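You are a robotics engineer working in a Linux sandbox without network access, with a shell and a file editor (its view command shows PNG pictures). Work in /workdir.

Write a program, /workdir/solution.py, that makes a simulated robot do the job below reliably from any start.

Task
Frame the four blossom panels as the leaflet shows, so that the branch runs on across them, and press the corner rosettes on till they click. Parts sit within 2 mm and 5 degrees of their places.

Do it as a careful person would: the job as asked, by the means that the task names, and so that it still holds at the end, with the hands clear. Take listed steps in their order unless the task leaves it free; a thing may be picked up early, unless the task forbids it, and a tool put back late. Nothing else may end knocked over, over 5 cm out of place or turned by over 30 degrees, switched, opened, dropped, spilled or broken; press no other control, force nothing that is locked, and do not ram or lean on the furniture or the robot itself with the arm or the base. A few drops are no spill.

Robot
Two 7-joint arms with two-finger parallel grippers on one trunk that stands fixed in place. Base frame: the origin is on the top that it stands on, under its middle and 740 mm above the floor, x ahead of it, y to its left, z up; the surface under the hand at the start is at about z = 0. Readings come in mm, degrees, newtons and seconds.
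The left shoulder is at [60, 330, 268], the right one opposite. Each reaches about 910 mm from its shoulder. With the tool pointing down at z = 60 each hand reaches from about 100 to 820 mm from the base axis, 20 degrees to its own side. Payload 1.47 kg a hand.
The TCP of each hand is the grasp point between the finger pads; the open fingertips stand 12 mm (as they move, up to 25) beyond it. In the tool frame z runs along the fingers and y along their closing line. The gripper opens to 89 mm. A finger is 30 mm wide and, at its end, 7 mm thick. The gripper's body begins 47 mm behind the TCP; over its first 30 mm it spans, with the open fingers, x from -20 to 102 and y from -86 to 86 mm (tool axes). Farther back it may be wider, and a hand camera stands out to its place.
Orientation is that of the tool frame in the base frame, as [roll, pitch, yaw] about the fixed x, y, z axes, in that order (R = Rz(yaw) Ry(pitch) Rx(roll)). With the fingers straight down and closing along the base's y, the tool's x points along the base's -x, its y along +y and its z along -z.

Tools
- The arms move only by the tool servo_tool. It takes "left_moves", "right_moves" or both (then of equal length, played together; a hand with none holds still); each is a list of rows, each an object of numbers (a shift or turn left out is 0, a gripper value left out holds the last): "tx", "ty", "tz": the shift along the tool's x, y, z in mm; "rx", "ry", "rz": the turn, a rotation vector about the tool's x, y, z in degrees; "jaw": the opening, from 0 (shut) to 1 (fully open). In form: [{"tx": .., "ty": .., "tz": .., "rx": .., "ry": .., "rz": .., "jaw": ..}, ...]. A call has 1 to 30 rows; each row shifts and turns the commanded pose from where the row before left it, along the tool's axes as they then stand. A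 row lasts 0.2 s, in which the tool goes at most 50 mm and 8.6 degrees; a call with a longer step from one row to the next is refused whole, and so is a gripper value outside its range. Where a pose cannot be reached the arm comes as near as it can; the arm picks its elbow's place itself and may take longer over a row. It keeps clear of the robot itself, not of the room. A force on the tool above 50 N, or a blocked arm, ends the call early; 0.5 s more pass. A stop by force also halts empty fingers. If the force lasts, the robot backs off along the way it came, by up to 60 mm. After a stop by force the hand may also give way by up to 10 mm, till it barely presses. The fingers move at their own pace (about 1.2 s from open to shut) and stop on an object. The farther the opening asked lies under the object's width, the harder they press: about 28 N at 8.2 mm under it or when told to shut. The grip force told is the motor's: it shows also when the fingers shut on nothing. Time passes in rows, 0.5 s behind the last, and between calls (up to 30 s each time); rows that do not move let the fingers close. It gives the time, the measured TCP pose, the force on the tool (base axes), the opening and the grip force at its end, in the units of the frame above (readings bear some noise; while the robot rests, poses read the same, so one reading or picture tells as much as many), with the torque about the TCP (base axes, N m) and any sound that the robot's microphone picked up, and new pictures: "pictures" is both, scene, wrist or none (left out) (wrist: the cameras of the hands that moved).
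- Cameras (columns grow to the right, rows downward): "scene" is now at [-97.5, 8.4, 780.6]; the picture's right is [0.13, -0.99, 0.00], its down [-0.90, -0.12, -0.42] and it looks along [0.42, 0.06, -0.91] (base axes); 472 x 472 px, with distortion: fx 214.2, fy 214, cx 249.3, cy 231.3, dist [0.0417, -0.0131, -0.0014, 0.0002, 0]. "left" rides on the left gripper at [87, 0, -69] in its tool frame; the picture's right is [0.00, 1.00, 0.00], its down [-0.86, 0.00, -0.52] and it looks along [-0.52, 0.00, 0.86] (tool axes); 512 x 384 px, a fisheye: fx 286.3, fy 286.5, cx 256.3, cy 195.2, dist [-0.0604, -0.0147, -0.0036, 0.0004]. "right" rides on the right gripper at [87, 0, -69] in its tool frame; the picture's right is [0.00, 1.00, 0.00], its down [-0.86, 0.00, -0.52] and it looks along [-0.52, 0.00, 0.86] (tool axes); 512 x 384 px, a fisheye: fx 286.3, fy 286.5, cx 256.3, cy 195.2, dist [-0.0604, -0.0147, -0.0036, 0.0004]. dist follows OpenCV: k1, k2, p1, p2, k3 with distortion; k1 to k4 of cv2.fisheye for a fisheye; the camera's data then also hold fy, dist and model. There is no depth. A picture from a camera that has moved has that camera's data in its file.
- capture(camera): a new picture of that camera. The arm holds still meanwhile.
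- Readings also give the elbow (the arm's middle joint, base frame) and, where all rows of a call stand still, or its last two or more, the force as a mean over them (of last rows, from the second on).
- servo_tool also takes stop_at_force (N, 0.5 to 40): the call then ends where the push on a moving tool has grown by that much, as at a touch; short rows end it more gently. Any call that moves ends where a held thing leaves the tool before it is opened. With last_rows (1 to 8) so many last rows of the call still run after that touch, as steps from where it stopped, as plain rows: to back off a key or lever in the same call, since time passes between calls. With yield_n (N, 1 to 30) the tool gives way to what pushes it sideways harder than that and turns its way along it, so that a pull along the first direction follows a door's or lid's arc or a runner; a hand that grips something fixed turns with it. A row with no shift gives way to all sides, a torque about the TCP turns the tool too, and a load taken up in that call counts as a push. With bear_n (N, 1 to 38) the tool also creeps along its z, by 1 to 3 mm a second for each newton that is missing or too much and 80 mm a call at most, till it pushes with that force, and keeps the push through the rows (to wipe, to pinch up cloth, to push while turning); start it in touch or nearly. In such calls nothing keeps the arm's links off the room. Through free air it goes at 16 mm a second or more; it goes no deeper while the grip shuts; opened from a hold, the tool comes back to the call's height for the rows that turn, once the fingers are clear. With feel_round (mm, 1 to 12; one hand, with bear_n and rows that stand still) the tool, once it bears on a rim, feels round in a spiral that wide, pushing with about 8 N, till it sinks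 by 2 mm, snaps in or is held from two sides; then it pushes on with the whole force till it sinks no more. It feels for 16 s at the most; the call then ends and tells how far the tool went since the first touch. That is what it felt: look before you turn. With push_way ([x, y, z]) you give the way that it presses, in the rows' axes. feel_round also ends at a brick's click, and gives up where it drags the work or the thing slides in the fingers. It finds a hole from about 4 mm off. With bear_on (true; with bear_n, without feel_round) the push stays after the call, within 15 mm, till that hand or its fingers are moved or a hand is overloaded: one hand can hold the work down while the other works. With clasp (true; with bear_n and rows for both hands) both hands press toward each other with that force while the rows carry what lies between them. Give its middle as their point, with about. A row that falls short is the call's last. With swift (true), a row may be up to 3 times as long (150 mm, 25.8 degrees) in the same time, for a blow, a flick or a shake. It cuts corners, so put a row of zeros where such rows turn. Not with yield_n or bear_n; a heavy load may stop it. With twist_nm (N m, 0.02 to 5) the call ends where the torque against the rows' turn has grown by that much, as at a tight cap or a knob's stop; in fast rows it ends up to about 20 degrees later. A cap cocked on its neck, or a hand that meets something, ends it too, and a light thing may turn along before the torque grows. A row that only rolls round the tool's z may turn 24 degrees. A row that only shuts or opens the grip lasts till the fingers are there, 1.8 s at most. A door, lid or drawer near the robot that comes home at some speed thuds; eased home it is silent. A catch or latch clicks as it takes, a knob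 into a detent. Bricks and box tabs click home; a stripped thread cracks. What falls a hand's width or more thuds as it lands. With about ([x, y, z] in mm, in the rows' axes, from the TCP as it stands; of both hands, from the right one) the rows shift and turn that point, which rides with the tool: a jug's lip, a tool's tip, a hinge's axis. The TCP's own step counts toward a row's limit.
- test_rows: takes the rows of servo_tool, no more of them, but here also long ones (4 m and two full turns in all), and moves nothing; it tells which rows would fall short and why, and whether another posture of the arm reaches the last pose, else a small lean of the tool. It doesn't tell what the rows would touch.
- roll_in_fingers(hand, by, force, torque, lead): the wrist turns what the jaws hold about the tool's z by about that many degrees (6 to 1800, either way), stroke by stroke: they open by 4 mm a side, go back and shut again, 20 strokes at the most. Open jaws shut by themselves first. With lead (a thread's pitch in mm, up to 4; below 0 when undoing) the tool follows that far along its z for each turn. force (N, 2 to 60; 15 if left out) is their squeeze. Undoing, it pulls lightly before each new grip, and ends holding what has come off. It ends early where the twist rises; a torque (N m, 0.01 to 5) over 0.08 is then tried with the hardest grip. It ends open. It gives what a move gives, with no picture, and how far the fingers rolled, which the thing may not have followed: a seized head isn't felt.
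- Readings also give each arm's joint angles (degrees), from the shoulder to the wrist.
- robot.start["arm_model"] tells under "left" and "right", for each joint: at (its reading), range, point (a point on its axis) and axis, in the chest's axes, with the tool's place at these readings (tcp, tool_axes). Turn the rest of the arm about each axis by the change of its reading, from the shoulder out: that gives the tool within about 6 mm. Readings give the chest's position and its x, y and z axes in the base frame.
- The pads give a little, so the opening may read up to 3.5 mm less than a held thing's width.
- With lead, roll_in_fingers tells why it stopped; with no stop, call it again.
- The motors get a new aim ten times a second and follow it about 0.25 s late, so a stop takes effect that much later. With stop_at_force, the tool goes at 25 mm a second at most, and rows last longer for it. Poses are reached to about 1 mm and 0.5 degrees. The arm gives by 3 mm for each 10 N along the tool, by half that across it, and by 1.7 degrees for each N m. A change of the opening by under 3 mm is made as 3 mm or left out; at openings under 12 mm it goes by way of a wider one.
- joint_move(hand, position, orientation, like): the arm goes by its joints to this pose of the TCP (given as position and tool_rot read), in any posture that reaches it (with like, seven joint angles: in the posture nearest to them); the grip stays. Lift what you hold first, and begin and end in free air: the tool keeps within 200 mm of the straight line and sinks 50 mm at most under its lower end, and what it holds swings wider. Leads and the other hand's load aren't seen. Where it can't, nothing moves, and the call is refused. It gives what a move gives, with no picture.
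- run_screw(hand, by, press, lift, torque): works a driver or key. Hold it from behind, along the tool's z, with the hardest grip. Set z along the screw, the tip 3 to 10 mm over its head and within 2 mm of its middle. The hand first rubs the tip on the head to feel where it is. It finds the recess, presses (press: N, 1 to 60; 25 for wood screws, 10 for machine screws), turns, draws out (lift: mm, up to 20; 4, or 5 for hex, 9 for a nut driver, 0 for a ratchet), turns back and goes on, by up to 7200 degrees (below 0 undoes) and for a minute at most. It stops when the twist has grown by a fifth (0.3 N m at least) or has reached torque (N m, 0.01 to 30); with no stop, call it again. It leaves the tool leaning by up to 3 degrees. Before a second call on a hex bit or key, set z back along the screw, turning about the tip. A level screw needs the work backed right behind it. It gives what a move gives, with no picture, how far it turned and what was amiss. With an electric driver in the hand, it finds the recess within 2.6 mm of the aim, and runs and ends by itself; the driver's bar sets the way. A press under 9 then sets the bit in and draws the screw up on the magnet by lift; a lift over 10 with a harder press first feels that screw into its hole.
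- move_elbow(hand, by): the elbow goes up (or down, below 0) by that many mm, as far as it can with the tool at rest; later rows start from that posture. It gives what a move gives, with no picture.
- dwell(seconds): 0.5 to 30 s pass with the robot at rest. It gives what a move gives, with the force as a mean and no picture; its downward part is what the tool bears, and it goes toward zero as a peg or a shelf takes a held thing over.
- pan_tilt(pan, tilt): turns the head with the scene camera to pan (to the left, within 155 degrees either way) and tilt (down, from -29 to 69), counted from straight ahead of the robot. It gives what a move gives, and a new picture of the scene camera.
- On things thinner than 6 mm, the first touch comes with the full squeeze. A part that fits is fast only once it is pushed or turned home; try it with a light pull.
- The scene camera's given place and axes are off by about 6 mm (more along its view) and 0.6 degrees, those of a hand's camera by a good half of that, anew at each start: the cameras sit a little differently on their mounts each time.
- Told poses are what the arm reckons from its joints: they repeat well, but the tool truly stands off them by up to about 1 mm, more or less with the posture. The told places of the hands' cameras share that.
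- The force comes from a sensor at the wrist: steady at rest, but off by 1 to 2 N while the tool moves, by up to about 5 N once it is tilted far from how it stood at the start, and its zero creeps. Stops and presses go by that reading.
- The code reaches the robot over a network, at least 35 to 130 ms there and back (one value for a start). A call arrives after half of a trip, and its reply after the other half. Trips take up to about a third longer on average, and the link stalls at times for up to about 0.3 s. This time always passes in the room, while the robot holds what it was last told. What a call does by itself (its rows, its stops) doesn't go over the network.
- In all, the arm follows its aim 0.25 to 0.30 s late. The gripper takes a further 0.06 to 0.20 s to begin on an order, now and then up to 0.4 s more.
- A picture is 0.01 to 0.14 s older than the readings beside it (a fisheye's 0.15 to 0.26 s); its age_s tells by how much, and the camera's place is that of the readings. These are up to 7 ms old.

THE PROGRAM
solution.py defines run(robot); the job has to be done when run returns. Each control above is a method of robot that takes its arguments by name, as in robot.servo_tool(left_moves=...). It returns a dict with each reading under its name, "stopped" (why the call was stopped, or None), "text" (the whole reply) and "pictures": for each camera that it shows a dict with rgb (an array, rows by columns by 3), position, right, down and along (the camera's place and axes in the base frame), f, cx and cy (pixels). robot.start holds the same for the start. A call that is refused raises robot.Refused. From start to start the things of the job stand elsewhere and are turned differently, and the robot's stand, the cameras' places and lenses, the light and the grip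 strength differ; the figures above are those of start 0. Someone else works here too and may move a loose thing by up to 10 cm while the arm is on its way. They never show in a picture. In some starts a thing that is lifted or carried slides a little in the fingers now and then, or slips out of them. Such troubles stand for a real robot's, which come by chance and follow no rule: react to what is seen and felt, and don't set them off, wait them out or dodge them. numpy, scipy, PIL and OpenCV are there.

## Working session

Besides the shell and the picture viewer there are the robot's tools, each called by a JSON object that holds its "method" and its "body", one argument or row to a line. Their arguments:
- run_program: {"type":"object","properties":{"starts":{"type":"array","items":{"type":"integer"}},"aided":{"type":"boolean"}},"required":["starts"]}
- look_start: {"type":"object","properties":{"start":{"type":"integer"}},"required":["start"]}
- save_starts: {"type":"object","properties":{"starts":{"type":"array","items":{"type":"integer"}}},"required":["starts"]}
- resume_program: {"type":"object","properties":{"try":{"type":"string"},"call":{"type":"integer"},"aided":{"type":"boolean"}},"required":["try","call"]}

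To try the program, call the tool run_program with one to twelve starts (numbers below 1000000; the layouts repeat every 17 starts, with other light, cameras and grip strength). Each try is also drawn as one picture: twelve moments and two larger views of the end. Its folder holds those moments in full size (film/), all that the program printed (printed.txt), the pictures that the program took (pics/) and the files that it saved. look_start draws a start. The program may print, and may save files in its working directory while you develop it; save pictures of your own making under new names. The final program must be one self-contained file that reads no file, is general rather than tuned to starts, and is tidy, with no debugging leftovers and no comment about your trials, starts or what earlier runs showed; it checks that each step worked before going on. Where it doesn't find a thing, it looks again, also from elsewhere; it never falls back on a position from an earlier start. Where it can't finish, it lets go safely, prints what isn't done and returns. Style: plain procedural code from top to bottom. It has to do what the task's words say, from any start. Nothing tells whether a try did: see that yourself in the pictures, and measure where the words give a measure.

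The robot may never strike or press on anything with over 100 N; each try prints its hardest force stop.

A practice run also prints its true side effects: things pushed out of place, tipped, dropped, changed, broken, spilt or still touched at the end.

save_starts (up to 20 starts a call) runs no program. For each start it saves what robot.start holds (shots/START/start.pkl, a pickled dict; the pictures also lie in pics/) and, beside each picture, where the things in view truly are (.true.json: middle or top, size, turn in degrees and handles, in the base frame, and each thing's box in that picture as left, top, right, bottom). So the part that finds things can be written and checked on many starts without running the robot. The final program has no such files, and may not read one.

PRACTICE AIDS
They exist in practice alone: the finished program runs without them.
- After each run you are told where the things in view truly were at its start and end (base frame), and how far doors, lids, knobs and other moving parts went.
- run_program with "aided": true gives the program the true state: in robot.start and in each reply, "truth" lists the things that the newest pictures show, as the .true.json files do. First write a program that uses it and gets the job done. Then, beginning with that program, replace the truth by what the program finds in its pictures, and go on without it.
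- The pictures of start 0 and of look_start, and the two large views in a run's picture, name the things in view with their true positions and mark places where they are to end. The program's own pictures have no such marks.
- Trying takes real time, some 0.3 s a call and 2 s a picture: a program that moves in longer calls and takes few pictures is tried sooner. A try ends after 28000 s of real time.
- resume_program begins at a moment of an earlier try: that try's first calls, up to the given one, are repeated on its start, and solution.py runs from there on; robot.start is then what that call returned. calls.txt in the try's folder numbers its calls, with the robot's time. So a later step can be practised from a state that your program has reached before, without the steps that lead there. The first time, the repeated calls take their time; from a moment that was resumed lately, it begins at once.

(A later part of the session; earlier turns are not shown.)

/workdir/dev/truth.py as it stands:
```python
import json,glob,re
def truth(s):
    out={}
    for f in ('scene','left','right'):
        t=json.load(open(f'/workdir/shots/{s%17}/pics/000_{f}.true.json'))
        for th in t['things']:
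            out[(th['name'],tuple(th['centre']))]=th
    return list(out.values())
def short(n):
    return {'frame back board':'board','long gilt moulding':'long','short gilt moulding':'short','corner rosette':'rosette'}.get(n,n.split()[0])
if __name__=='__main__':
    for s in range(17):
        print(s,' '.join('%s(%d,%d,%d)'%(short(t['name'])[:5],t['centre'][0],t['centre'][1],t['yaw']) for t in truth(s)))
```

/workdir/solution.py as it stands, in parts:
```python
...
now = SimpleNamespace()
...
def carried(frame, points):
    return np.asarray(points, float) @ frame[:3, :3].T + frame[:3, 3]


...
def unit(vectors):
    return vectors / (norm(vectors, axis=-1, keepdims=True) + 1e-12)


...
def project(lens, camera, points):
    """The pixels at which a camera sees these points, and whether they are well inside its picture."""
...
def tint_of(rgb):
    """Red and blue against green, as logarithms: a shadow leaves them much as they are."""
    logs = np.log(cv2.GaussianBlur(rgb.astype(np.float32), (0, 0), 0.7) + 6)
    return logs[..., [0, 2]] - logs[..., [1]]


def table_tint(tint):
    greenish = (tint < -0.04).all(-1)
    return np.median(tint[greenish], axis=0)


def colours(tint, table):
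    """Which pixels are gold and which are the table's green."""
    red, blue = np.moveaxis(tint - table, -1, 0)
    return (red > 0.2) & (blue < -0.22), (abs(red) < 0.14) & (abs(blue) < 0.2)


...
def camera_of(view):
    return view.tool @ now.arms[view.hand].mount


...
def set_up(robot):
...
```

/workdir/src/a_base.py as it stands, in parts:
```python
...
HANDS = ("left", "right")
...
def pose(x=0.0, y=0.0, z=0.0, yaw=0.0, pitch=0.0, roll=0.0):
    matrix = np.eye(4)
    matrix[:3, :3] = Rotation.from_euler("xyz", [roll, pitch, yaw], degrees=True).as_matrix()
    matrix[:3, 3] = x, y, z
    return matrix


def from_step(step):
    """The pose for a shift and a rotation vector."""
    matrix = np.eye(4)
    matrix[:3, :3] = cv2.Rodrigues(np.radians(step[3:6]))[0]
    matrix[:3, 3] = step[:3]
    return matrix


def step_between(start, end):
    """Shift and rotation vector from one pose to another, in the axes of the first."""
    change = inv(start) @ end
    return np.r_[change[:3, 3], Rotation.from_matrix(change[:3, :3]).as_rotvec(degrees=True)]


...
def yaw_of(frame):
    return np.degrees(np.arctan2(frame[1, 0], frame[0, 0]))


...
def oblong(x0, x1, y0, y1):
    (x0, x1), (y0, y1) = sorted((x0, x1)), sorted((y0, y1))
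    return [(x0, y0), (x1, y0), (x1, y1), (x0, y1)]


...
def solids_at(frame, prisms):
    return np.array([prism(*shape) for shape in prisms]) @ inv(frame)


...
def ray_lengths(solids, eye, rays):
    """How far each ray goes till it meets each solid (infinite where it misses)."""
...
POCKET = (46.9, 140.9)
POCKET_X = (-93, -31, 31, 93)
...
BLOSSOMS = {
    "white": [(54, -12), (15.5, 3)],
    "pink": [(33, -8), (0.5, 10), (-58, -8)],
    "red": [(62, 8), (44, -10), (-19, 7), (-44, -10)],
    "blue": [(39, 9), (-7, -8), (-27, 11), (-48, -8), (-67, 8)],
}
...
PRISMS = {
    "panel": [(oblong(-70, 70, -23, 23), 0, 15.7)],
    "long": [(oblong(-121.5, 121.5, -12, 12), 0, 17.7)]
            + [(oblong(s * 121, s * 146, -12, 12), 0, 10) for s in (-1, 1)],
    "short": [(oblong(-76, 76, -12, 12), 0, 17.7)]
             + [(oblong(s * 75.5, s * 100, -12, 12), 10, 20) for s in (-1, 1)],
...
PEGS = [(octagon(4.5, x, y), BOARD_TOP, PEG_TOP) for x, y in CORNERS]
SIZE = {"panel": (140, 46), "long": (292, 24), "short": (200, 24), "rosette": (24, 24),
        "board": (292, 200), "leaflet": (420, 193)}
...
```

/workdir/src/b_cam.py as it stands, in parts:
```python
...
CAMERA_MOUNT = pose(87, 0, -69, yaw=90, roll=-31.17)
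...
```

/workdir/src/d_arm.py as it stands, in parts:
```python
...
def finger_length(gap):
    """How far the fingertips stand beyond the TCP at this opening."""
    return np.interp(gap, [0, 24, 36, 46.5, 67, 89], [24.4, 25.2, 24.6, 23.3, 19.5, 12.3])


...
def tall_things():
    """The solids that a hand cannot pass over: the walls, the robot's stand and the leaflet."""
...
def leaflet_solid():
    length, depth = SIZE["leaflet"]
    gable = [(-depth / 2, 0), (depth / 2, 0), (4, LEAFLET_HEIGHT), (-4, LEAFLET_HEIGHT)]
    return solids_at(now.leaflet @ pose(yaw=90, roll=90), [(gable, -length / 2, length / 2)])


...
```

{"method": "run_program", "body": {
  "starts": [6,7,11,14],
  "aided": true
}}

```text
start 6: the program ran to its end; ended at 60 s after 42 calls; force stops 0; side effects: none; picture: runs/012_start6/film.png
truly, at the start (base frame, mm): frame back board middle [396.0, 244.0, 20.0], turned -2.0 degrees; white blossom panel middle [401.0, -122.0, 9.0], turned -32.0 degrees; pink blossom panel middle [562.0, -208.0, 9.0], turned -169.0 degrees; red blossom panel middle [364.0, 62.0, 9.0], turned -128.0 degrees; blue blossom panel middle [149.0, -43.0, 9.0], turned -92.0 degrees; long gilt moulding middle [255.0, 402.0, 10.0], turned 0.0 degrees; short gilt moulding middle [388.0, 517.0, 10.0], turned 0.0 degrees; long gilt moulding middle [267.0, 455.0, 10.0], turned -4.0 degrees; short gilt moulding middle [304.0, 576.0, 10.0], turned -175.0 degrees; corner rosette middle [179.0, 115.0, 8.0], turned 110.0 degrees; corner rosette middle [281.0, -276.0, 8.0], turned 16.0 degrees; corner rosette middle [218.0, -280.0, 8.0], turned -7.0 degrees; corner rosette middle [187.0, -200.0, 8.0], turned 3.0 degrees; leaflet middle [669.0,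 219.0, 133.0], turned -91.0 degrees
truly, at the end (base frame, mm): frame back board middle [396.0, 244.0, 20.0], turned -2.0 degrees; white blossom panel middle [401.0, -122.0, 9.0], turned -32.0 degrees; pink blossom panel middle [562.0, -208.0, 9.0], turned -169.0 degrees; red blossom panel middle [364.0, 62.0, 9.0], turned -128.0 degrees; blue blossom panel middle [149.0, -43.0, 9.0], turned -92.0 degrees; long gilt moulding middle [255.0, 402.0, 10.0], turned 0.0 degrees; short gilt moulding middle [388.0, 517.0, 10.0], turned 0.0 degrees; long gilt moulding middle [267.0, 455.0, 10.0], turned -4.0 degrees; short gilt moulding middle [304.0, 576.0, 10.0], turned -175.0 degrees; corner rosette middle [179.0, 115.0, 8.0], turned 110.0 degrees; corner rosette middle [281.0, -276.0, 8.0], turned 16.0 degrees; corner rosette middle [218.0, -280.0, 8.0], turned -7.0 degrees; corner rosette middle [187.0, -200.0, 8.0], turned 3.0 degrees
table [370. 215.] -90.0 [1310.  820.]
10 [('l', 400.0, -70.0), ('l', 400.0, -35.0), ('l', 401.0, 0.0), ('l', 400.0, 35.0), ('l', 401.0, 70.0), ('r', 401.0, 70.0), ('r', 399.0, 35.0), ('r', 399.0, 0.0), ('r', 269.0, -35.0), ('r', 269.0, -70.0)]
[([271.0, 70.0], [-54.0, -42.0, -11.0, 135.0, -7.0, 87.0, 8.0]), ([260.0, -40.0], [-42.0, -43.0, 2.0, 136.0, 1.0, 87.0, -1.0])]

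start 7: the program ran to its end; ended at 48 s after 41 calls; force stops 0; side effects: none; picture: runs/012_start7/film.png
truly, at the start (base frame, mm): frame back board middle [236.0, -114.0, 20.0], turned 153.0 degrees; white blossom panel middle [668.0, -325.0, 9.0], turned 80.0 degrees; pink blossom panel middle [253.0, -321.0, 9.0], turned -80.0 degrees; red blossom panel middle [458.0, -376.0, 9.0], turned 76.0 degrees; blue blossom panel middle [190.0, -489.0, 9.0], turned 166.0 degrees; long gilt moulding middle [389.0, 90.0, 10.0], turned -8.0 degrees; short gilt moulding middle [357.0, 235.0, 10.0], turned -2.0 degrees; long gilt moulding middle [388.0, 160.0, 10.0], turned 4.0 degrees; short gilt moulding middle [274.0, 385.0, 10.0], turned -134.0 degrees; corner rosette middle [446.0, -286.0, 8.0], turned 33.0 degrees; corner rosette middle [294.0, -480.0, 8.0], turned 82.0 degrees; corner rosette middle [271.0, -403.0, 8.0], turned -9.0 degrees; corner rosette middle [263.0, -543.0, 8.0], turned -142.0 degrees; leaflet middle [659.0, 16.0, 133.0], turned -90.0 degrees
truly, at the end (base frame, mm): frame back board middle [236.0, -114.0, 20.0], turned 153.0 degrees; white blossom panel middle [668.0, -325.0, 9.0], turned 80.0 degrees; pink blossom panel middle [253.0, -321.0, 9.0], turned -80.0 degrees; red blossom panel middle [458.0, -376.0, 9.0], turned 76.0 degrees; blue blossom panel middle [190.0, -489.0, 9.0], turned 166.0 degrees; long gilt moulding middle [389.0, 90.0, 10.0], turned -8.0 degrees; short gilt moulding middle [357.0, 235.0, 10.0], turned -2.0 degrees; long gilt moulding middle [388.0, 160.0, 10.0], turned 4.0 degrees; short gilt moulding middle [274.0, 385.0, 10.0], turned -134.0 degrees; corner rosette middle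 [446.0, -286.0, 8.0], turned 33.0 degrees; corner rosette middle [294.0, -480.0, 8.0], turned 82.0 degrees; corner rosette middle [271.0, -403.0, 8.0], turned -9.0 degrees; corner rosette middle [263.0, -543.0, 8.0], turned -142.0 degrees
table [ 368. -116.] -89.5 [1304.  819.]
10 [('l', 400.0, -70.0), ('l', 400.0, -35.0), ('l', 399.0, -0.0), ('l', 400.0, 35.0), ('l', 270.0, 70.0), ('r', 400.0, 70.0), ('r', 400.0, 35.0), ('r', 399.0, -0.0), ('r', 399.0, -35.0), ('r', 400.0, -70.0)]
[([270.0, 70.0], [-69.0, -41.0, -1.0, 135.0, -0.0, 86.0, 1.0]), ([270.0, -70.0], [-69.0, -41.0, -1.0, 135.0, -1.0, 86.0, 1.0])]

start 11: the program ran to its end; ended at 47 s after 41 calls; force stops 0; side effects: none; picture: runs/012_start11/film.png
truly, at the start (base frame, mm): frame back board middle [330.0, -33.0, 20.0], turned -93.0 degrees; white blossom panel middle [472.0, -386.0, 9.0], turned -98.0 degrees; pink blossom panel middle [100.0, -189.0, 9.0], turned 105.0 degrees; red blossom panel middle [381.0, -273.0, 9.0], turned -83.0 degrees; blue blossom panel middle [195.0, -329.0, 9.0], turned -66.0 degrees; long gilt moulding middle [340.0, 150.0, 10.0], turned 0.0 degrees; short gilt moulding middle [343.0, 260.0, 10.0], turned 0.0 degrees; long gilt moulding middle [341.0, 205.0, 10.0], turned 5.0 degrees; short gilt moulding middle [139.0, 351.0, 10.0], turned 87.0 degrees; corner rosette middle [393.0, -490.0, 8.0], turned 53.0 degrees; corner rosette middle [306.0, -396.0, 8.0], turned 119.0 degrees; corner rosette middle [625.0, -423.0, 8.0], turned -172.0 degrees; corner rosette middle [530.0, -289.0, 8.0], turned -41.0 degrees; leaflet middle [610.0, -34.0, 133.0], turned -88.0 degrees
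truly, at the end (base frame, mm): frame back board middle [330.0, -33.0, 20.0], turned -93.0 degrees; white blossom panel middle [472.0, -386.0, 9.0], turned -98.0 degrees; pink blossom panel middle [100.0, -189.0, 9.0], turned 105.0 degrees; red blossom panel middle [381.0, -273.0, 9.0], turned -83.0 degrees; blue blossom panel middle [195.0, -329.0, 9.0], turned -66.0 degrees; long gilt moulding middle [340.0, 150.0, 10.0], turned 0.0 degrees; short gilt moulding middle [343.0, 260.0, 10.0], turned 0.0 degrees; long gilt moulding middle [341.0, 205.0, 10.0], turned 5.0 degrees; short gilt moulding middle [139.0, 351.0, 10.0], turned 87.0 degrees; corner rosette middle [393.0, -490.0, 8.0], turned 53.0 degrees; corner rosette middle [306.0, -396.0, 8.0], turned 119.0 degrees; corner rosette middle [625.0, -423.0, 8.0], turned -172.0 degrees; corner rosette middle [530.0, -289.0, 8.0], turned -41.0 degrees
table [305. -45.] -89.7 [1292.  808.]
10 [('l', 400.0, -70.0), ('l', 400.0, -35.0), ('l', 400.0, -0.0), ('l', 401.0, 35.0), ('l', 401.0, 70.0), ('r', 400.0, 70.0), ('r', 399.0, 35.0), ('r', 399.0, 0.0), ('r', 399.0, -35.0), ('r', 400.0, -70.0)]
[([270.0, 70.0], [-68.0, -41.0, -1.0, 135.0, -1.0, 86.0, 1.0]), ([270.0, -70.0], [-72.0, -41.0, 1.0, 135.0, 1.0, 86.0, -1.0])]

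start 14: the program ran to its end; ended at 41 s after 31 calls; force stops 0; side effects: none; picture: runs/012_start14/film.png
truly, at the start (base frame, mm): frame back board middle [357.0, 242.0, 20.0], turned 116.0 degrees; white blossom panel middle [211.0, -124.0, 9.0], turned -158.0 degrees; pink blossom panel middle [245.0, 39.0, 9.0], turned -139.0 degrees; red blossom panel middle [377.0, -127.0, 9.0], turned 31.0 degrees; blue blossom panel middle [76.0, 140.0, 9.0], turned -23.0 degrees; long gilt moulding middle [578.0, 284.0, 10.0], turned -50.0 degrees; short gilt moulding middle [761.0, 499.0, 10.0], turned -73.0 degrees; long gilt moulding middle [558.0, 400.0, 10.0], turned 142.0 degrees; short gilt moulding middle [700.0, 376.0, 10.0], turned -57.0 degrees; corner rosette middle [302.0, -291.0, 8.0], turned 56.0 degrees; corner rosette middle [45.0, -125.0, 8.0], turned 105.0 degrees; corner rosette middle [76.0, -53.0, 8.0], turned -77.0 degrees; corner rosette middle [137.0, -2.0, 8.0], turned 173.0 degrees; leaflet middle [650.0, -13.0, 133.0], turned -135.0 degrees
truly, at the end (base frame, mm): frame back board middle [357.0, 242.0, 20.0], turned 116.0 degrees; white blossom panel middle [211.0, -124.0, 9.0], turned -158.0 degrees; pink blossom panel middle [245.0, 39.0, 9.0], turned -139.0 degrees; red blossom panel middle [377.0, -127.0, 9.0], turned 31.0 degrees; blue blossom panel middle [76.0, 140.0, 9.0], turned -23.0 degrees; long gilt moulding middle [578.0, 284.0, 10.0], turned -50.0 degrees; short gilt moulding middle [761.0, 499.0, 10.0], turned -73.0 degrees; long gilt moulding middle [558.0, 400.0, 10.0], turned 142.0 degrees; short gilt moulding middle [700.0, 376.0, 10.0], turned -57.0 degrees; corner rosette middle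 [302.0, -291.0, 8.0], turned 56.0 degrees; corner rosette middle [45.0, -125.0, 8.0], turned 105.0 degrees; corner rosette middle [76.0, -53.0, 8.0], turned -77.0 degrees; corner rosette middle [137.0, -2.0, 8.0], turned 173.0 degrees
table [404. 161.] -135.0 [1301.  824.]
7 [('l', 400.0, -70.0), ('l', 400.0, -35.0), ('l', 400.0, -0.0), ('l', 400.0, 35.0), ('l', 400.0, 70.0), ('r', 400.0, 70.0), ('r', 400.0, 35.0)]
[([270.0, 70.0], [-56.0, -42.0, -10.0, 135.0, -6.0, 86.0, 8.0]), ([259.0, 0.0], [-13.0, -44.0, 8.0, 136.0, 6.0, 87.0, -7.0])]
```

```bash
cd /workdir; ls runs; cat > dev/off.py <<'E'
import sys,pickle,time,glob; sys.path.insert(0,'/workdir'); sys.path.insert(0,'/workdir/dev')
import solution as S
from solution import *
from truth import truth, short
np.set_printoptions(suppress=True,linewidth=200,precision=2)
def mkview(v):
    lens=v['lens']; tint=tint_of(lens['rgb']); h=v['hand']
    if now.arms[h].table_tint is None: now.arms[h].table_tint=table_tint(tint)
    return SimpleNamespace(**v,tint=tint,logs=np.log(lens['rgb'].astype(np.float32)+20))
def load(d):
    D=pickle.load(open(d+'/views.pkl','rb'))
    set_up(SimpleNamespace(start=D['start']))
    return [mkview(v) for v in D['views']]
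E
cat > dev/t.py <<'E'
from off import *
ims=[]
for d in sorted(glob.glob('runs/01[12]_*'))[:6]:
    V=load(d)
    x,y=np.meshgrid(np.arange(-680,680,2.),np.arange(440,-440,-2.))
    P=carried(now.table,np.dstack([x,y,0*x+10]))
    G=0;N=0;W=0;E=0
    for v in V:
        C=camera_of(v); uv,seen=project(v.lens,C,P)
        w=seen*unit(C[:3,3]-P)[...,2]**6
        gold,green=colours(cv2.remap(v.tint,uv.astype(np.float32),None,cv2.INTER_LINEAR),now.arms[v.hand].table_tint)
        G=G+w*gold; N=N+w*green; W=W+w*(.1+.9*(gold|green)); E=E+w
    ims.append((np.dstack([G/(W+1e-9),N/(W+1e-9),np.clip(E,0,1)*.4])*255).astype(np.uint8))
cv2.imwrite('dev/a.png',np.vstack([np.hstack(ims[i:i+2]) for i in (0,2,4)])[...,::-1])
E
python3 dev/t.py
```

```text
002_start1
003_start0
004_start0
005_start0
006_start0
007_start1
008_start0
009_start0
010_start0
011_start1
011_start10
011_start4
012_start11
012_start14
012_start6
012_start7
```

View /workdir/dev/a.png

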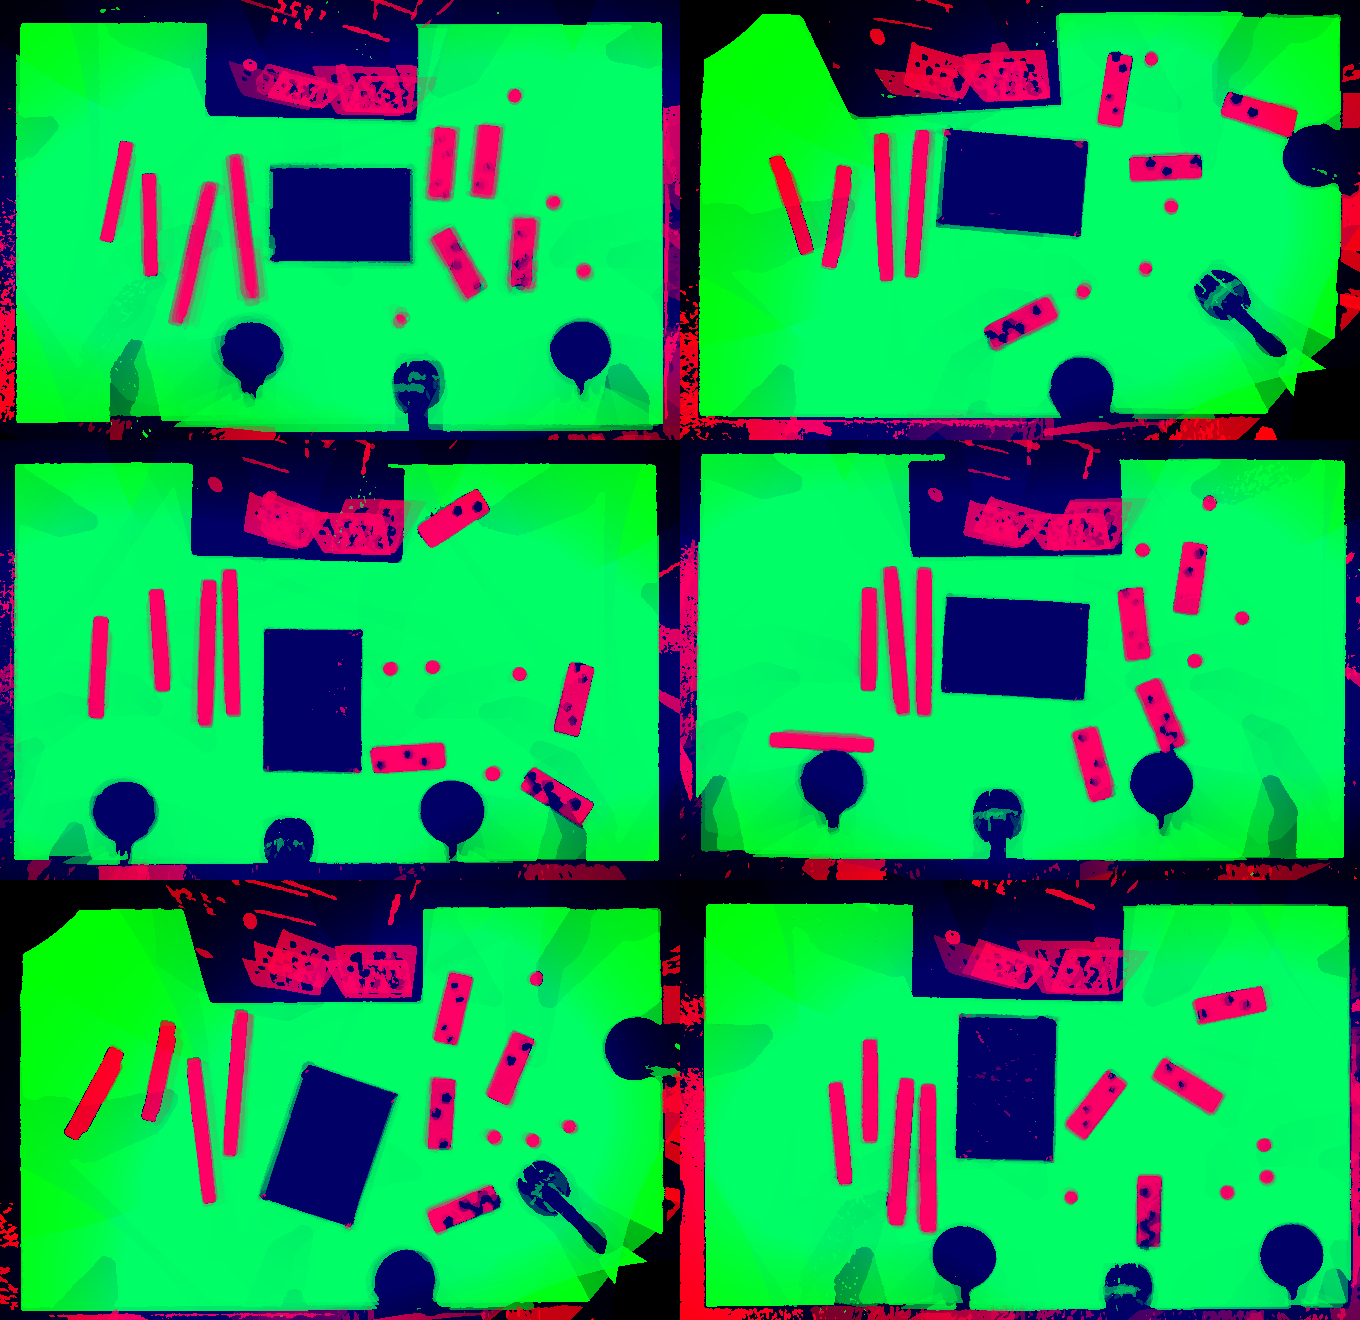

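```bash
cd /workdir; cat > src/c_fit.py <<'E'


# ---------------------------------------------------------------- fitting outlines to pictures

# How far a pose may be from the guess: along x, y, z (mm) and about them (degrees).
ON_TABLE = np.array([10, 10, 0.7, 0.3, 0.2, 5])
BOARD_NEARBY = np.array([5, 5, 1.0, 0.3, 0.3, 2])


def edges_of(outline, low, high, upright=True):
    """Points on a prism's edges, each with the edge's direction and the normals of its two faces."""
    corners = np.c_[outline, np.zeros(len(outline))]
    sides = np.roll(corners, -1, 0) - corners
    up = np.array([0, 0, 1.0])
    normals = unit(np.cross(sides, up))
    edges = []
    for corner, side, normal, before in zip(corners, sides, normals, np.roll(normals, 1, 0)):
        count = int(np.clip(np.sqrt(norm(side)) * 2, 3, 28))
        for share in np.linspace(0, 1, count + 2)[1:-1]:
            edges += [(corner + share * side + z * up, unit(side), normal, face)
                      for z, face in ((low, -up), (high, up))]
        if upright:
            edges += [(corner + z * up, up, normal, before) for z in np.linspace(low, high, 5)[1:-1]]
    return edges


EDGES = {kind: np.array([edge for shape in shapes for edge in edges_of(*shape)])
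         for kind, shapes in PRISMS.items()}
EDGES["rosette"] = np.array(edges_of(*PRISMS["rosette"][0]))
EDGES["board"] = np.array(edges_of(oblong(-146, 146, -100, 100), 0, BOARD_TOP) + [
    edge for x in POCKET_X for edge in edges_of(
        oblong(x - POCKET[0] / 2, x + POCKET[0] / 2, -POCKET[1] / 2, POCKET[1] / 2)[::-1],
        POCKET_FLOOR, BOARD_TOP, upright=False)])


def thing(kind, frame, name=None):
    return SimpleNamespace(kind=kind, name=name or kind, pose=frame, seat=None)


def finger_solids(view):
    """The fingers and their linkage, as they stand in a picture."""
    inner, shapes = view.gap / 2 - 0.5, []
    for side in (-1, 1):
        shapes += [(oblong(-16, 16, side * inner, side * (inner + 9.5)), 0, finger_length(view.gap) + 1),
                   (oblong(-17, 17, side * inner, side * (inner + 18)), -38, 8),
                   (oblong(-24, 24, side * inner, side * 95), -90, -22)]
    return solids_at(view.tool, shapes + [(oblong(-60, 38, -55, 55), -130, -48)])


def visible_edges(view, item):
    """Which edge points of a thing lie on its outline in this view, with the table or board behind."""
    eye = camera_of(view)[:3, 3]
    points = carried(item.pose, EDGES[item.kind][:, 0])
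    along, one_face, other_face = np.moveaxis(EDGES[item.kind][:, 1:] @ item.pose[:3, :3].T, 1, 0)
    rays = points - eye
    chosen = ((rays * one_face).sum(1) * (rays * other_face).sum(1) < 0) & project(view.lens, camera_of(view), points)[1]
    outward = unit(np.cross(along, rays))
    outward *= np.sign((outward * (one_face + other_face)).sum(1))[:, None]
    groups = [solids_at(item.pose, PRISMS[item.kind]), solids_at(now.board.pose, PRISMS["board"]),
              solids_at(now.board.pose, PEGS), finger_solids(view), tall_things()]
    groups += [solids_at(part.pose, PRISMS[part.kind]) for part in now.parts if part is not item]
    owner = np.repeat(np.arange(len(groups)), [len(group) for group in groups])
    first_met = []
    for aside in (-0.008, 0.012):
        lengths = ray_lengths(np.vstack(groups), eye, unit(rays[chosen]) + aside * outward[chosen])
        met = lengths.min(1) < norm(rays[chosen], axis=1) + 60
        first_met.append(np.where(met, owner[lengths.argmin(1)], -1))
    backdrop = (-1, 0) if item.kind == "board" else (-1, 1)
    chosen[chosen] = (first_met[0] == 0) & np.isin(first_met[1], backdrop)
    return chosen, points[chosen], along[chosen], outward[chosen]


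def edge_marks(view, item, reach):
    """Looks across a thing's outline, `reach` pixels either way, for where its colour ends."""
    chosen, points, along, outward = visible_edges(view, item)
    pixels, ahead, beside = (project(view.lens, camera_of(view), points + d)[0] for d in (0, along, outward))
    tangent = unit(ahead - pixels)
    normal = tangent[:, ::-1] * [1, -1]
    normal *= np.sign((normal * (beside - pixels)).sum(1))[:, None]
    steps = np.arange(-reach - 2, reach + 2.1, 0.25)
    shade = view.logs @ np.float32((0.5, -1.5, 0) if item.kind == "board" else (1, 0, -1))
    profile = 0
    for aside in (-1.2, 0, 1.2):
        at = (pixels + aside * tangent)[:, None] + steps[:, None] * normal[:, None]
        profile = profile + map_coordinates(shade, [at[..., 1], at[..., 0]], order=1, mode="nearest") / 3
    fall = -4 * gaussian_filter1d(profile, 3, axis=1, order=1, mode="nearest")
    peak = (fall * (1 - 0.4 * (steps / steps[-1]) ** 2))[:, 6:-6].argmax(1) + 6
    before, here, after = (fall[np.arange(len(peak)), peak + i] for i in (-1, 0, 1))
    shift = steps[peak] + np.clip(0.125 * (before - after) / np.minimum(before - 2 * here + after, -1e-6), -0.5, 0.5)
    return SimpleNamespace(
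        view=view, points=points, pixels=pixels + shift[:, None] * normal, normal=normal,
        found=(here > 0.05) & (abs(shift) < reach), shift=shift, lengthwise=abs(EDGES[item.kind][chosen, 1, 0]) > 0.7)


def misfit(marks, camera, motion):
    """How many pixels the outline, moved by `motion`, is off the marks."""
    pixels = project(marks.view.lens, camera, carried(motion, marks.points))[0]
    return ((pixels - marks.pixels) * marks.normal).sum(1)[marks.found]


def best_step(residuals, guess, spread, scale):
    """The step with the least residuals, outliers aside, that stays near the guess."""
    step = np.zeros(len(spread))
    errors = residuals(step)
    slopes = np.transpose([(residuals(d) - errors) / 0.01 for d in 0.01 * np.eye(len(spread))])
    for factor in (4, 3, 2, 1.5, 1, 1, 1):
        weights = 1 / (1 + ((errors + slopes @ step) / (factor * scale)) ** 2)
        normal = slopes.T * weights @ slopes + np.diag(spread ** -2.0)
        step = np.linalg.solve(normal, guess * spread ** -2.0 - slopes.T * weights @ errors)
    return step


def fit(item, views, spread, reach=8):
    """Moves a thing, and what is seated on it, till its outline lies on the pictures' edges.

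    Returns the share of the outline that then lies on an edge, along the thing or across it,
    whichever is less."""
    members = [item] + [part for part in now.parts if item is now.board and part.seat is not None]
    guess = item.pose
    for search in [reach] * 2 + [r for r in (8, 4) if r < reach] + [2, 2]:
        marks = [edge_marks(view, member, search) for view in views for member in members]
        frame = item.pose

        def residuals(step):
            motion = frame @ from_step(step) @ inv(frame)
            return np.concatenate([misfit(m, camera_of(m.view), motion) for m in marks])

        step = best_step(residuals, step_between(frame, guess), spread, 0.2 + search / 8)
        item.pose = frame @ from_step(step)
        for member in members[1:]:
            member.pose = item.pose @ member.seat
    good = np.concatenate([m.found & (abs(m.shift) < 1.3) for m in marks])
    lengthwise = np.concatenate([m.lengthwise for m in marks])
    return min(good[group].sum() / max(group.sum(), 4) for group in (lengthwise, ~lengthwise))


def calibrate(views):
    """Finds how the cameras truly sit on the hands, from views of the board as it lies still."""
    spread = np.r_[ON_TABLE * [1, 1, 0.3, 0.1, 0.1, 1], np.tile([1.5, 1.5, 1.5, 0.3, 0.3, 0.3], 2)]
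    level = pose(*now.board.pose[:2, 3], yaw=yaw_of(now.board.pose))
    for search in (8, 8, 4, 2, 2):
        marks = [edge_marks(view, now.board, search) for view in views]
        frames = [now.board.pose] + [now.arms[hand].mount for hand in HANDS]

        def stepped(step):
            return [frame @ from_step(part) for frame, part in zip(frames, step.reshape(3, 6))]

        def residuals(step):
            board, *mounts = stepped(step)
            return np.concatenate([misfit(m, m.view.tool @ mounts[HANDS.index(m.view.hand)], board @ inv(frames[0]))
                                   for m in marks])

        guess = np.concatenate([step_between(*pair) for pair in zip(frames, (level, CAMERA_MOUNT, CAMERA_MOUNT))])
        now.board.pose, now.arms["left"].mount, now.arms["right"].mount = stepped(
            best_step(residuals, guess, spread, 0.4 + search / 8))


# ---------------------------------------------------------------- finding things on the table

CELL = 2.5


def table_maps(views):
    """The table from straight above: the cells' places and how gold and how green each one is."""
    x, y = np.meshgrid(*(np.arange(-size / 2 - 20, size / 2 + 20, CELL) for size in now.table_size))
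    cells = carried(now.table, np.dstack([x, y, 0 * x + 10]))
    gold_sum, green_sum, total = 0, 0, 1e-6
    for view in views:
        eye = camera_of(view)[:3, 3]
        pixels, seen = project(view.lens, camera_of(view), cells)
        if now.leaflet is not None:
            seen[seen] = ray_lengths(leaflet_solid(), eye, cells[seen] - eye)[:, 0] > 1
        tint = cv2.remap(view.tint, pixels.astype(np.float32), None, cv2.INTER_LINEAR)
        gold, green = colours(tint, now.arms[view.hand].table_tint)
        weight = seen * unit(eye - cells)[..., 2] ** 6
        gold_sum, green_sum = gold_sum + weight * gold, green_sum + weight * green
        total = total + weight * np.where(gold | green, 1, 0.1)
    on_top = (abs(x) < now.table_size[0] / 2) & (abs(y) < now.table_size[1] / 2)
    return cells, np.float32(on_top * gold_sum / total), np.float32(green_sum / total)


def oblong_scores(image, kind, angles):
    """For each cell, how well a lone oblong of this kind matches the map there, and at which angle."""
    length, width = SIZE[kind]
    span = np.arange(-np.ceil((np.hypot(length, width) / 2 + 20) / CELL), 0)
    span = np.r_[span, 0, -span[::-1]] * CELL
    x, y = np.meshgrid(span, span)
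    best, best_angle = np.full(image.shape, -9.0), np.zeros(image.shape)
    for angle in angles:
        cos, sin = np.cos(np.radians(angle)), np.sin(np.radians(angle))
        past_end, past_side = abs(x * cos + y * sin) - length / 2, abs(y * cos - x * sin) - width / 2
        inside = (past_end < 0) & (past_side < 0)
        rim = inside & (np.maximum(past_end, past_side) > -12)
        ends = (past_side < 0) & (abs(past_end - 7) < 5)
        sides = (past_end < 0) & (abs(past_side - 7) < 5)
        kernel = sum(weight * zone / zone.sum() for weight, zone in zip((0.5, 0.5, -0.5, -0.5), (inside, rim, ends, sides)))
        score = cv2.filter2D(image, -1, np.float32(kernel), borderType=cv2.BORDER_REPLICATE)
        best_angle[score > best] = angle
        best = np.maximum(best, score)
    return best, best_angle


def covered(cells, item, margin):
    """Which cells lie under a thing or within a margin of it."""
    local = carried(inv(item.pose), cells)[..., :2]
    return (abs(local) < np.array(SIZE[item.kind]) / 2 + margin).all(-1)


def find_oblongs(cells, image, kind, angles, count, least):
    """The best matches for a kind of thing in a map, best first."""
    score, angle = oblong_scores(image, kind, angles)
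    found = []
    while len(found) < count and score.max() > least:
        at = np.unravel_index(score.argmax(), score.shape)
        found.append(thing(kind, pose(*cells[at][:2], yaw=yaw_of(now.table) + angle[at])))
        score[covered(cells, found[-1], SIZE[kind][1] / 2 - 2)] = -9
    return found


def blossom_matches(panel, view):
    """How like each of the leaflet's panels this one looks: {(name, turn): correlation}."""
    spots = np.array([(x, y, 17) for x in range(-68, 69, 2) for y in range(-20, 21, 2)], float)
    pixels, seen = project(view.lens, camera_of(view), carried(panel.pose, spots))
    blueness = map_coordinates(view.logs[..., 2] - view.logs[..., 1], pixels.T[::-1], order=1, mode="nearest")
    matches = {}
    for (name, middles), turn in product(BLOSSOMS.items(), (0, 180)):
        petals = norm(spots[:, None, :2] - np.cos(np.radians(turn)) * np.array(middles), axis=2).min(1) < 10
        pair = np.array([petals, blueness])[:, seen] - np.array([petals, blueness]).mean(1, keepdims=True)
        matches[name, turn] = np.prod(unit(pair), axis=0).sum()
    return matches


def views_of(item, views, count):
    """The views that show a thing best."""
    middle = item.pose[:3, 3]

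    def merit(view):
        chosen = visible_edges(view, item)[0]
        return chosen.sum() / norm(camera_of(view)[:3, 3] - middle) ** 2

    near = [view for view in views if project(view.lens, camera_of(view), middle)[1]]
    return sorted(near, key=merit, reverse=True)[:count]


def fit_rosette(rosette, views, reach):
    """Fits a rosette, trying several turns of its eight corners."""
    results, guess = [], rosette.pose
    for turn in (0, 15, -15):
        rosette.pose = guess @ pose(yaw=turn)
        fit(rosette, views, ON_TABLE * [1, 1, 1, 1, 1, 10], reach)
        shifts = np.concatenate([edge_marks(view, rosette, 2).shift for view in views])
        results.append((np.sum(np.exp(-(shifts / 0.7) ** 2)) / max(len(shifts), 8), rosette.pose))
    quality, rosette.pose = max(results, key=lambda result: result[0])
    return quality


def find_board(views):
    """Finds the leaflet and the board. Tells whether it did."""
    cells, _, green = table_maps(views)
    leaflets = find_oblongs(cells, 1 - green, "leaflet", np.arange(-30, 30.1, 1), 1, 0.4)
    if not leaflets:
        return False
    now.leaflet = leaflets[0].pose
    boards = find_oblongs(cells, np.float32(~covered(cells, leaflets[0], 3)) * (1 - green), "board", range(0, 180, 2), 1, 0.6)
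    if not boards:
        return False
    now.board = boards[0]
    if now.board.pose[0, 1] < 0:
        now.board.pose = now.board.pose @ pose(yaw=180)
    fit(now.board, views_of(now.board, views, 3), ON_TABLE)
    return True


def find_parts(views):
    """Lists the parts that lie loose, and names the panels by their blossoms."""
    cells, gold, _ = table_maps(views)
    now.parts = [part for part in now.parts if part.seat is not None]
    for kind, total in (("long", 2), ("panel", 4), ("short", 2), ("rosette", 4)):
        for part in now.parts:
            gold[covered(cells, part, 4)] = 0
        missing = total - sum(part.kind == kind for part in now.parts)
        if missing:
            now.parts += find_oblongs(cells, gold, kind, [0] if kind == "rosette" else range(0, 180, 2), missing, 0.45)
    for part in [part for part in now.parts if part.seat is None]:
        best = views_of(part, views, 2)
        part.quality = fit_rosette(part, best, 4) if part.kind == "rosette" else fit(part, best, ON_TABLE, 6)
        if part.kind == "panel":
            part.matches = blossom_matches(part, best[0])
            part.name, turn = max(part.matches, key=part.matches.get)
            part.pose = part.pose @ pose(yaw=turn)
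E
cat src/a_base.py src/b_cam.py src/c_fit.py src/d_arm.py src/t_survey.py > solution.py
cat >> dev/off.py <<'E'
def true_pose(t):
    n=short(t['name']); yaw=t['yaw']; c=np.array(t['centre'],float)
    if n in BLOSSOMS:
        yaw+=90; d={'blue':2.5,'red':-.5}.get(n,0); c[:2]+=d*np.array([np.cos(np.radians(yaw)),np.sin(np.radians(yaw))])
    return n,c,yaw
def errs(s,things):
    out=[]
    for p in things:
        c=[true_pose(t) for t in truth(s)]; c=[t for t in c if t[0]==p.name]
        n,c,yaw=min(c,key=lambda t:norm(t[1][:2]-p.pose[:2,3]))
        per={'rosette':45,'panel':360}.get(p.kind,180)
        out.append('%s %.1f/%.0f q%.2f'%(n[:4],norm(c[:2]-p.pose[:2,3]),(yaw_of(p.pose)-yaw+per/2)%per-per/2,getattr(p,'quality',0))+(' m%.2f,%.2f'%tuple(sorted(p.matches.values())[:-3:-1]) if hasattr(p,'matches') else ''))
    return ' | '.join(out)
def overlay(view,items,reach=2,sc=2,fingers=False):
    im=cv2.resize(np.clip(view.lens['rgb']*1.3,0,255).astype(np.uint8),None,fx=sc,fy=sc,interpolation=cv2.INTER_CUBIC)
    if fingers:
        x,y=np.meshgrid(np.arange(-1.5,1.5,.01),np.arange(-1,1,.01)); C=camera_of(view); r=np.dstack([x,y,0*x+1]).reshape(-1,3)@C[:3,:3].T
        hit=ray_lengths(finger_solids(view),C[:3,3],r).min(1)<1e9
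        for u in project(view.lens,C,C[:3,3]+r[hit])[0]: cv2.circle(im,tuple(((u+.5)*sc-.5).round().astype(int)),0,(0,160,255),-1)
    for it in items:
        m=edge_marks(view,it,reach); u0=m.pixels-m.shift[:,None]*m.normal
        for u,f,s in zip(u0,m.found,m.shift):
            cv2.circle(im,tuple((((u+.5)*sc-.5)*8).round().astype(int)),10,(0,255,255) if f and abs(s)<1.3 else (255,0,255),-1,cv2.LINE_AA,3)
    return im[::-1,::-1]
def sheet(ims,cols=2,out='/workdir/dev/a.png'):
    ims=list(ims)
    while len(ims)%cols: ims.append(ims[0]*0)
    cv2.imwrite(out,np.vstack([np.hstack(ims[i:i+cols]) for i in range(0,len(ims),cols)])[...,::-1])
E
cat > dev/t.py <<'E'
from off import *
for d in sorted(glob.glob('runs/01[12]_*')):
    V=load(d); s=int(d.split('start')[1]); now.parts=[]
    t=time.time(); ok=find_board(V); t1=time.time(); calibrate(V); t2=time.time(); find_parts(V); t3=time.time()
    print(s,ok,np.round([t1-t,t2-t1,t3-t2],1),[step_between(CAMERA_MOUNT,now.arms[h].mount) for h in HANDS])
    print('  ',errs(s,[thing('leaflet',now.leaflet),now.board]+now.parts))
sheet([overlay(V[i],[now.board]+now.parts,fingers=True) for i in (0,1,2,5)])
E
python3 dev/t.py
```

```text
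1 True [1.6 0.4 4.1] [array([ 1.85,  1.57, -5.99, -0.06,  0.51, -0.08]), array([ 1.46,  3.15,  4.36, -0.36,  0.23, -0.12])]
   leaf 5.4/0 q0.00 | boar 0.6/0 q0.00 | long 1.2/0 q0.86 | long 0.7/-0 q0.91 | red 0.5/1 q0.83 m0.86,0.13 | whit 1.1/0 q0.85 m0.70,0.17 | pink 1.0/-1 q0.58 m0.59,0.09 | blue 0.7/-1 q0.74 m0.85,0.14 | shor 0.7/1 q0.93 | shor 0.8/-0 q0.95 | rose 1.7/2 q0.85 | rose 0.2/-3 q0.89 | rose 0.7/-2 q0.75 | rose 0.5/21 q0.84
10 False [1.3 0.3 3.8] [array([-0.98, -1.34,  1.56,  0.41, -0.51, -0.52]), array([-0.69,  0.28, -0.64, -0.05, -0.13,  0.04])]
   leaf 241.2/-8 q0.00 | boar 124.0/40 q0.00 | long 175.6/16 q0.39 | long 93.2/-11 q0.19 | red 7.2/1 q0.75 m0.82,0.14 | pink 8.1/-0 q0.58 m0.85,0.16 | whit 8.1/1 q0.68 m0.65,0.16 | blue 471.9/-23 q0.34 m0.10,0.09 | shor 830.4/-81 q0.04 | shor 108.6/8 q0.00 | rose 8.6/4 q0.43 | rose 7.3/-15 q0.52 | rose 7.6/7 q0.51 | rose 9.5/6 q0.48
4 True [1.6 0.5 4.1] [array([-1.49,  1.5 , -6.09, -0.01,  0.17,  0.19]), array([ 2.72,  1.85, -3.59,  0.04,  0.04,  0.02])]
   leaf 4.5/0 q0.00 | boar 0.5/0 q0.00 | long 0.9/0 q0.92 | long 0.7/-0 q0.85 | red 1.6/0 q0.74 m0.84,0.08 | whit 3.2/-0 q1.00 m0.74,0.12 | pink 2.3/-0 q0.77 m0.79,0.17 | blue 2.7/1 q0.40 m0.80,0.12 | shor 0.4/-0 q0.95 | shor 1.5/0 q0.97 | rose 1.0/9 q0.69 | rose 0.4/10 q0.68 | rose 1.2/0 q0.85 | rose 1.7/17 q0.77
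11 True [1.7 0.5 4.2] [array([ 2.32,  0.17, -1.17, -0.11,  0.18, -0.17]), array([ 1.19,  3.39, -1.3 ,  0.14,  0.24, -0.13])]
   leaf 0.6/-1 q0.00 | boar 0.8/0 q0.00 | long 0.6/-0 q0.88 | long 1.0/0 q0.93 | red 1.5/-0 q0.75 m0.79,0.10 | whit 0.1/-0 q0.80 m0.40,0.13 | pink 1.2/-0 q0.59 m0.72,0.22 | blue 0.3/-0 q0.75 m0.85,0.20 | shor 0.7/0 q0.87 | shor 1.0/-0 q0.82 | rose 0.7/-6 q0.74 | rose 0.4/-6 q0.74 | rose 1.2/-3 q0.74 | rose 1.1/-2 q0.88
14 True [1.7 0.4 3.9] [array([ 1.44,  1.7 , -4.24,  0.13, -0.03,  0.28]), array([ 2.08,  3.05, -0.47, -0.21,  0.28,  0.55])]
   leaf 6.8/0 q0.00 | boar 0.5/0 q0.00 | long 0.3/-0 q0.93 | long 0.2/0 q0.88 | red 1.8/0 q0.74 m0.82,0.09 | whit 1.9/0 q0.74 m0.66,0.15 | pink 0.6/-1 q0.59 m0.81,0.14 | blue 1.6/-0 q0.70 m0.62,0.27 | shor 1.0/0 q0.59 | shor 1.0/-1 q0.78 | rose 0.9/14 q0.61 | rose 1.1/3 q0.75 | rose 2.6/4 q0.77 | rose 2.6/15 q0.60
6 True [1.6 0.4 4. ] [array([-2.63,  2.84,  1.64,  0.22,  0.37,  0.31]), array([ 1.02,  0.87,  0.38, -0.44, -0.02,  0.4 ])]
   leaf 1.4/0 q0.00 | boar 1.2/0 q0.00 | long 1.3/-0 q0.80 | long 1.9/-0 q0.69 | whit 2.4/-0 q0.80 m0.67,0.09 | red 1.2/-0 q0.76 m0.77,0.13 | pink 1.0/0 q0.91 m0.79,0.18 | blue 2.0/-0 q0.51 m0.42,0.21 | shor 0.9/0 q0.78 | shor 1.2/-0 q0.81 | rose 1.9/19 q0.79 | rose 1.7/-19 q0.55 | rose 1.1/-12 q0.55 | rose 1.8/18 q0.64
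7 True [1.7 0.5 4.3] [array([0.33, 1.78, 3.16, 0.1 , 0.24, 0.31]), array([ 1.62,  2.15,  2.54, -0.01,  0.19,  0.12])]
   leaf 0.5/-0 q0.00 | boar 0.4/-0 q0.00 | long 0.7/0 q0.92 | long 1.0/0 q0.88 | red 0.9/-1 q0.86 m0.63,0.21 | pink 2.3/1 q0.75 m0.82,0.18 | whit 2.3/1 q0.70 m0.63,0.13 | blue 1.2/0 q0.79 m0.86,0.18 | shor 0.7/1 q0.95 | shor 0.5/-0 q0.95 | rose 0.8/-1 q0.83 | rose 1.4/4 q0.81 | rose 0.5/2 q0.80 | rose 1.0/-14 q0.82
```

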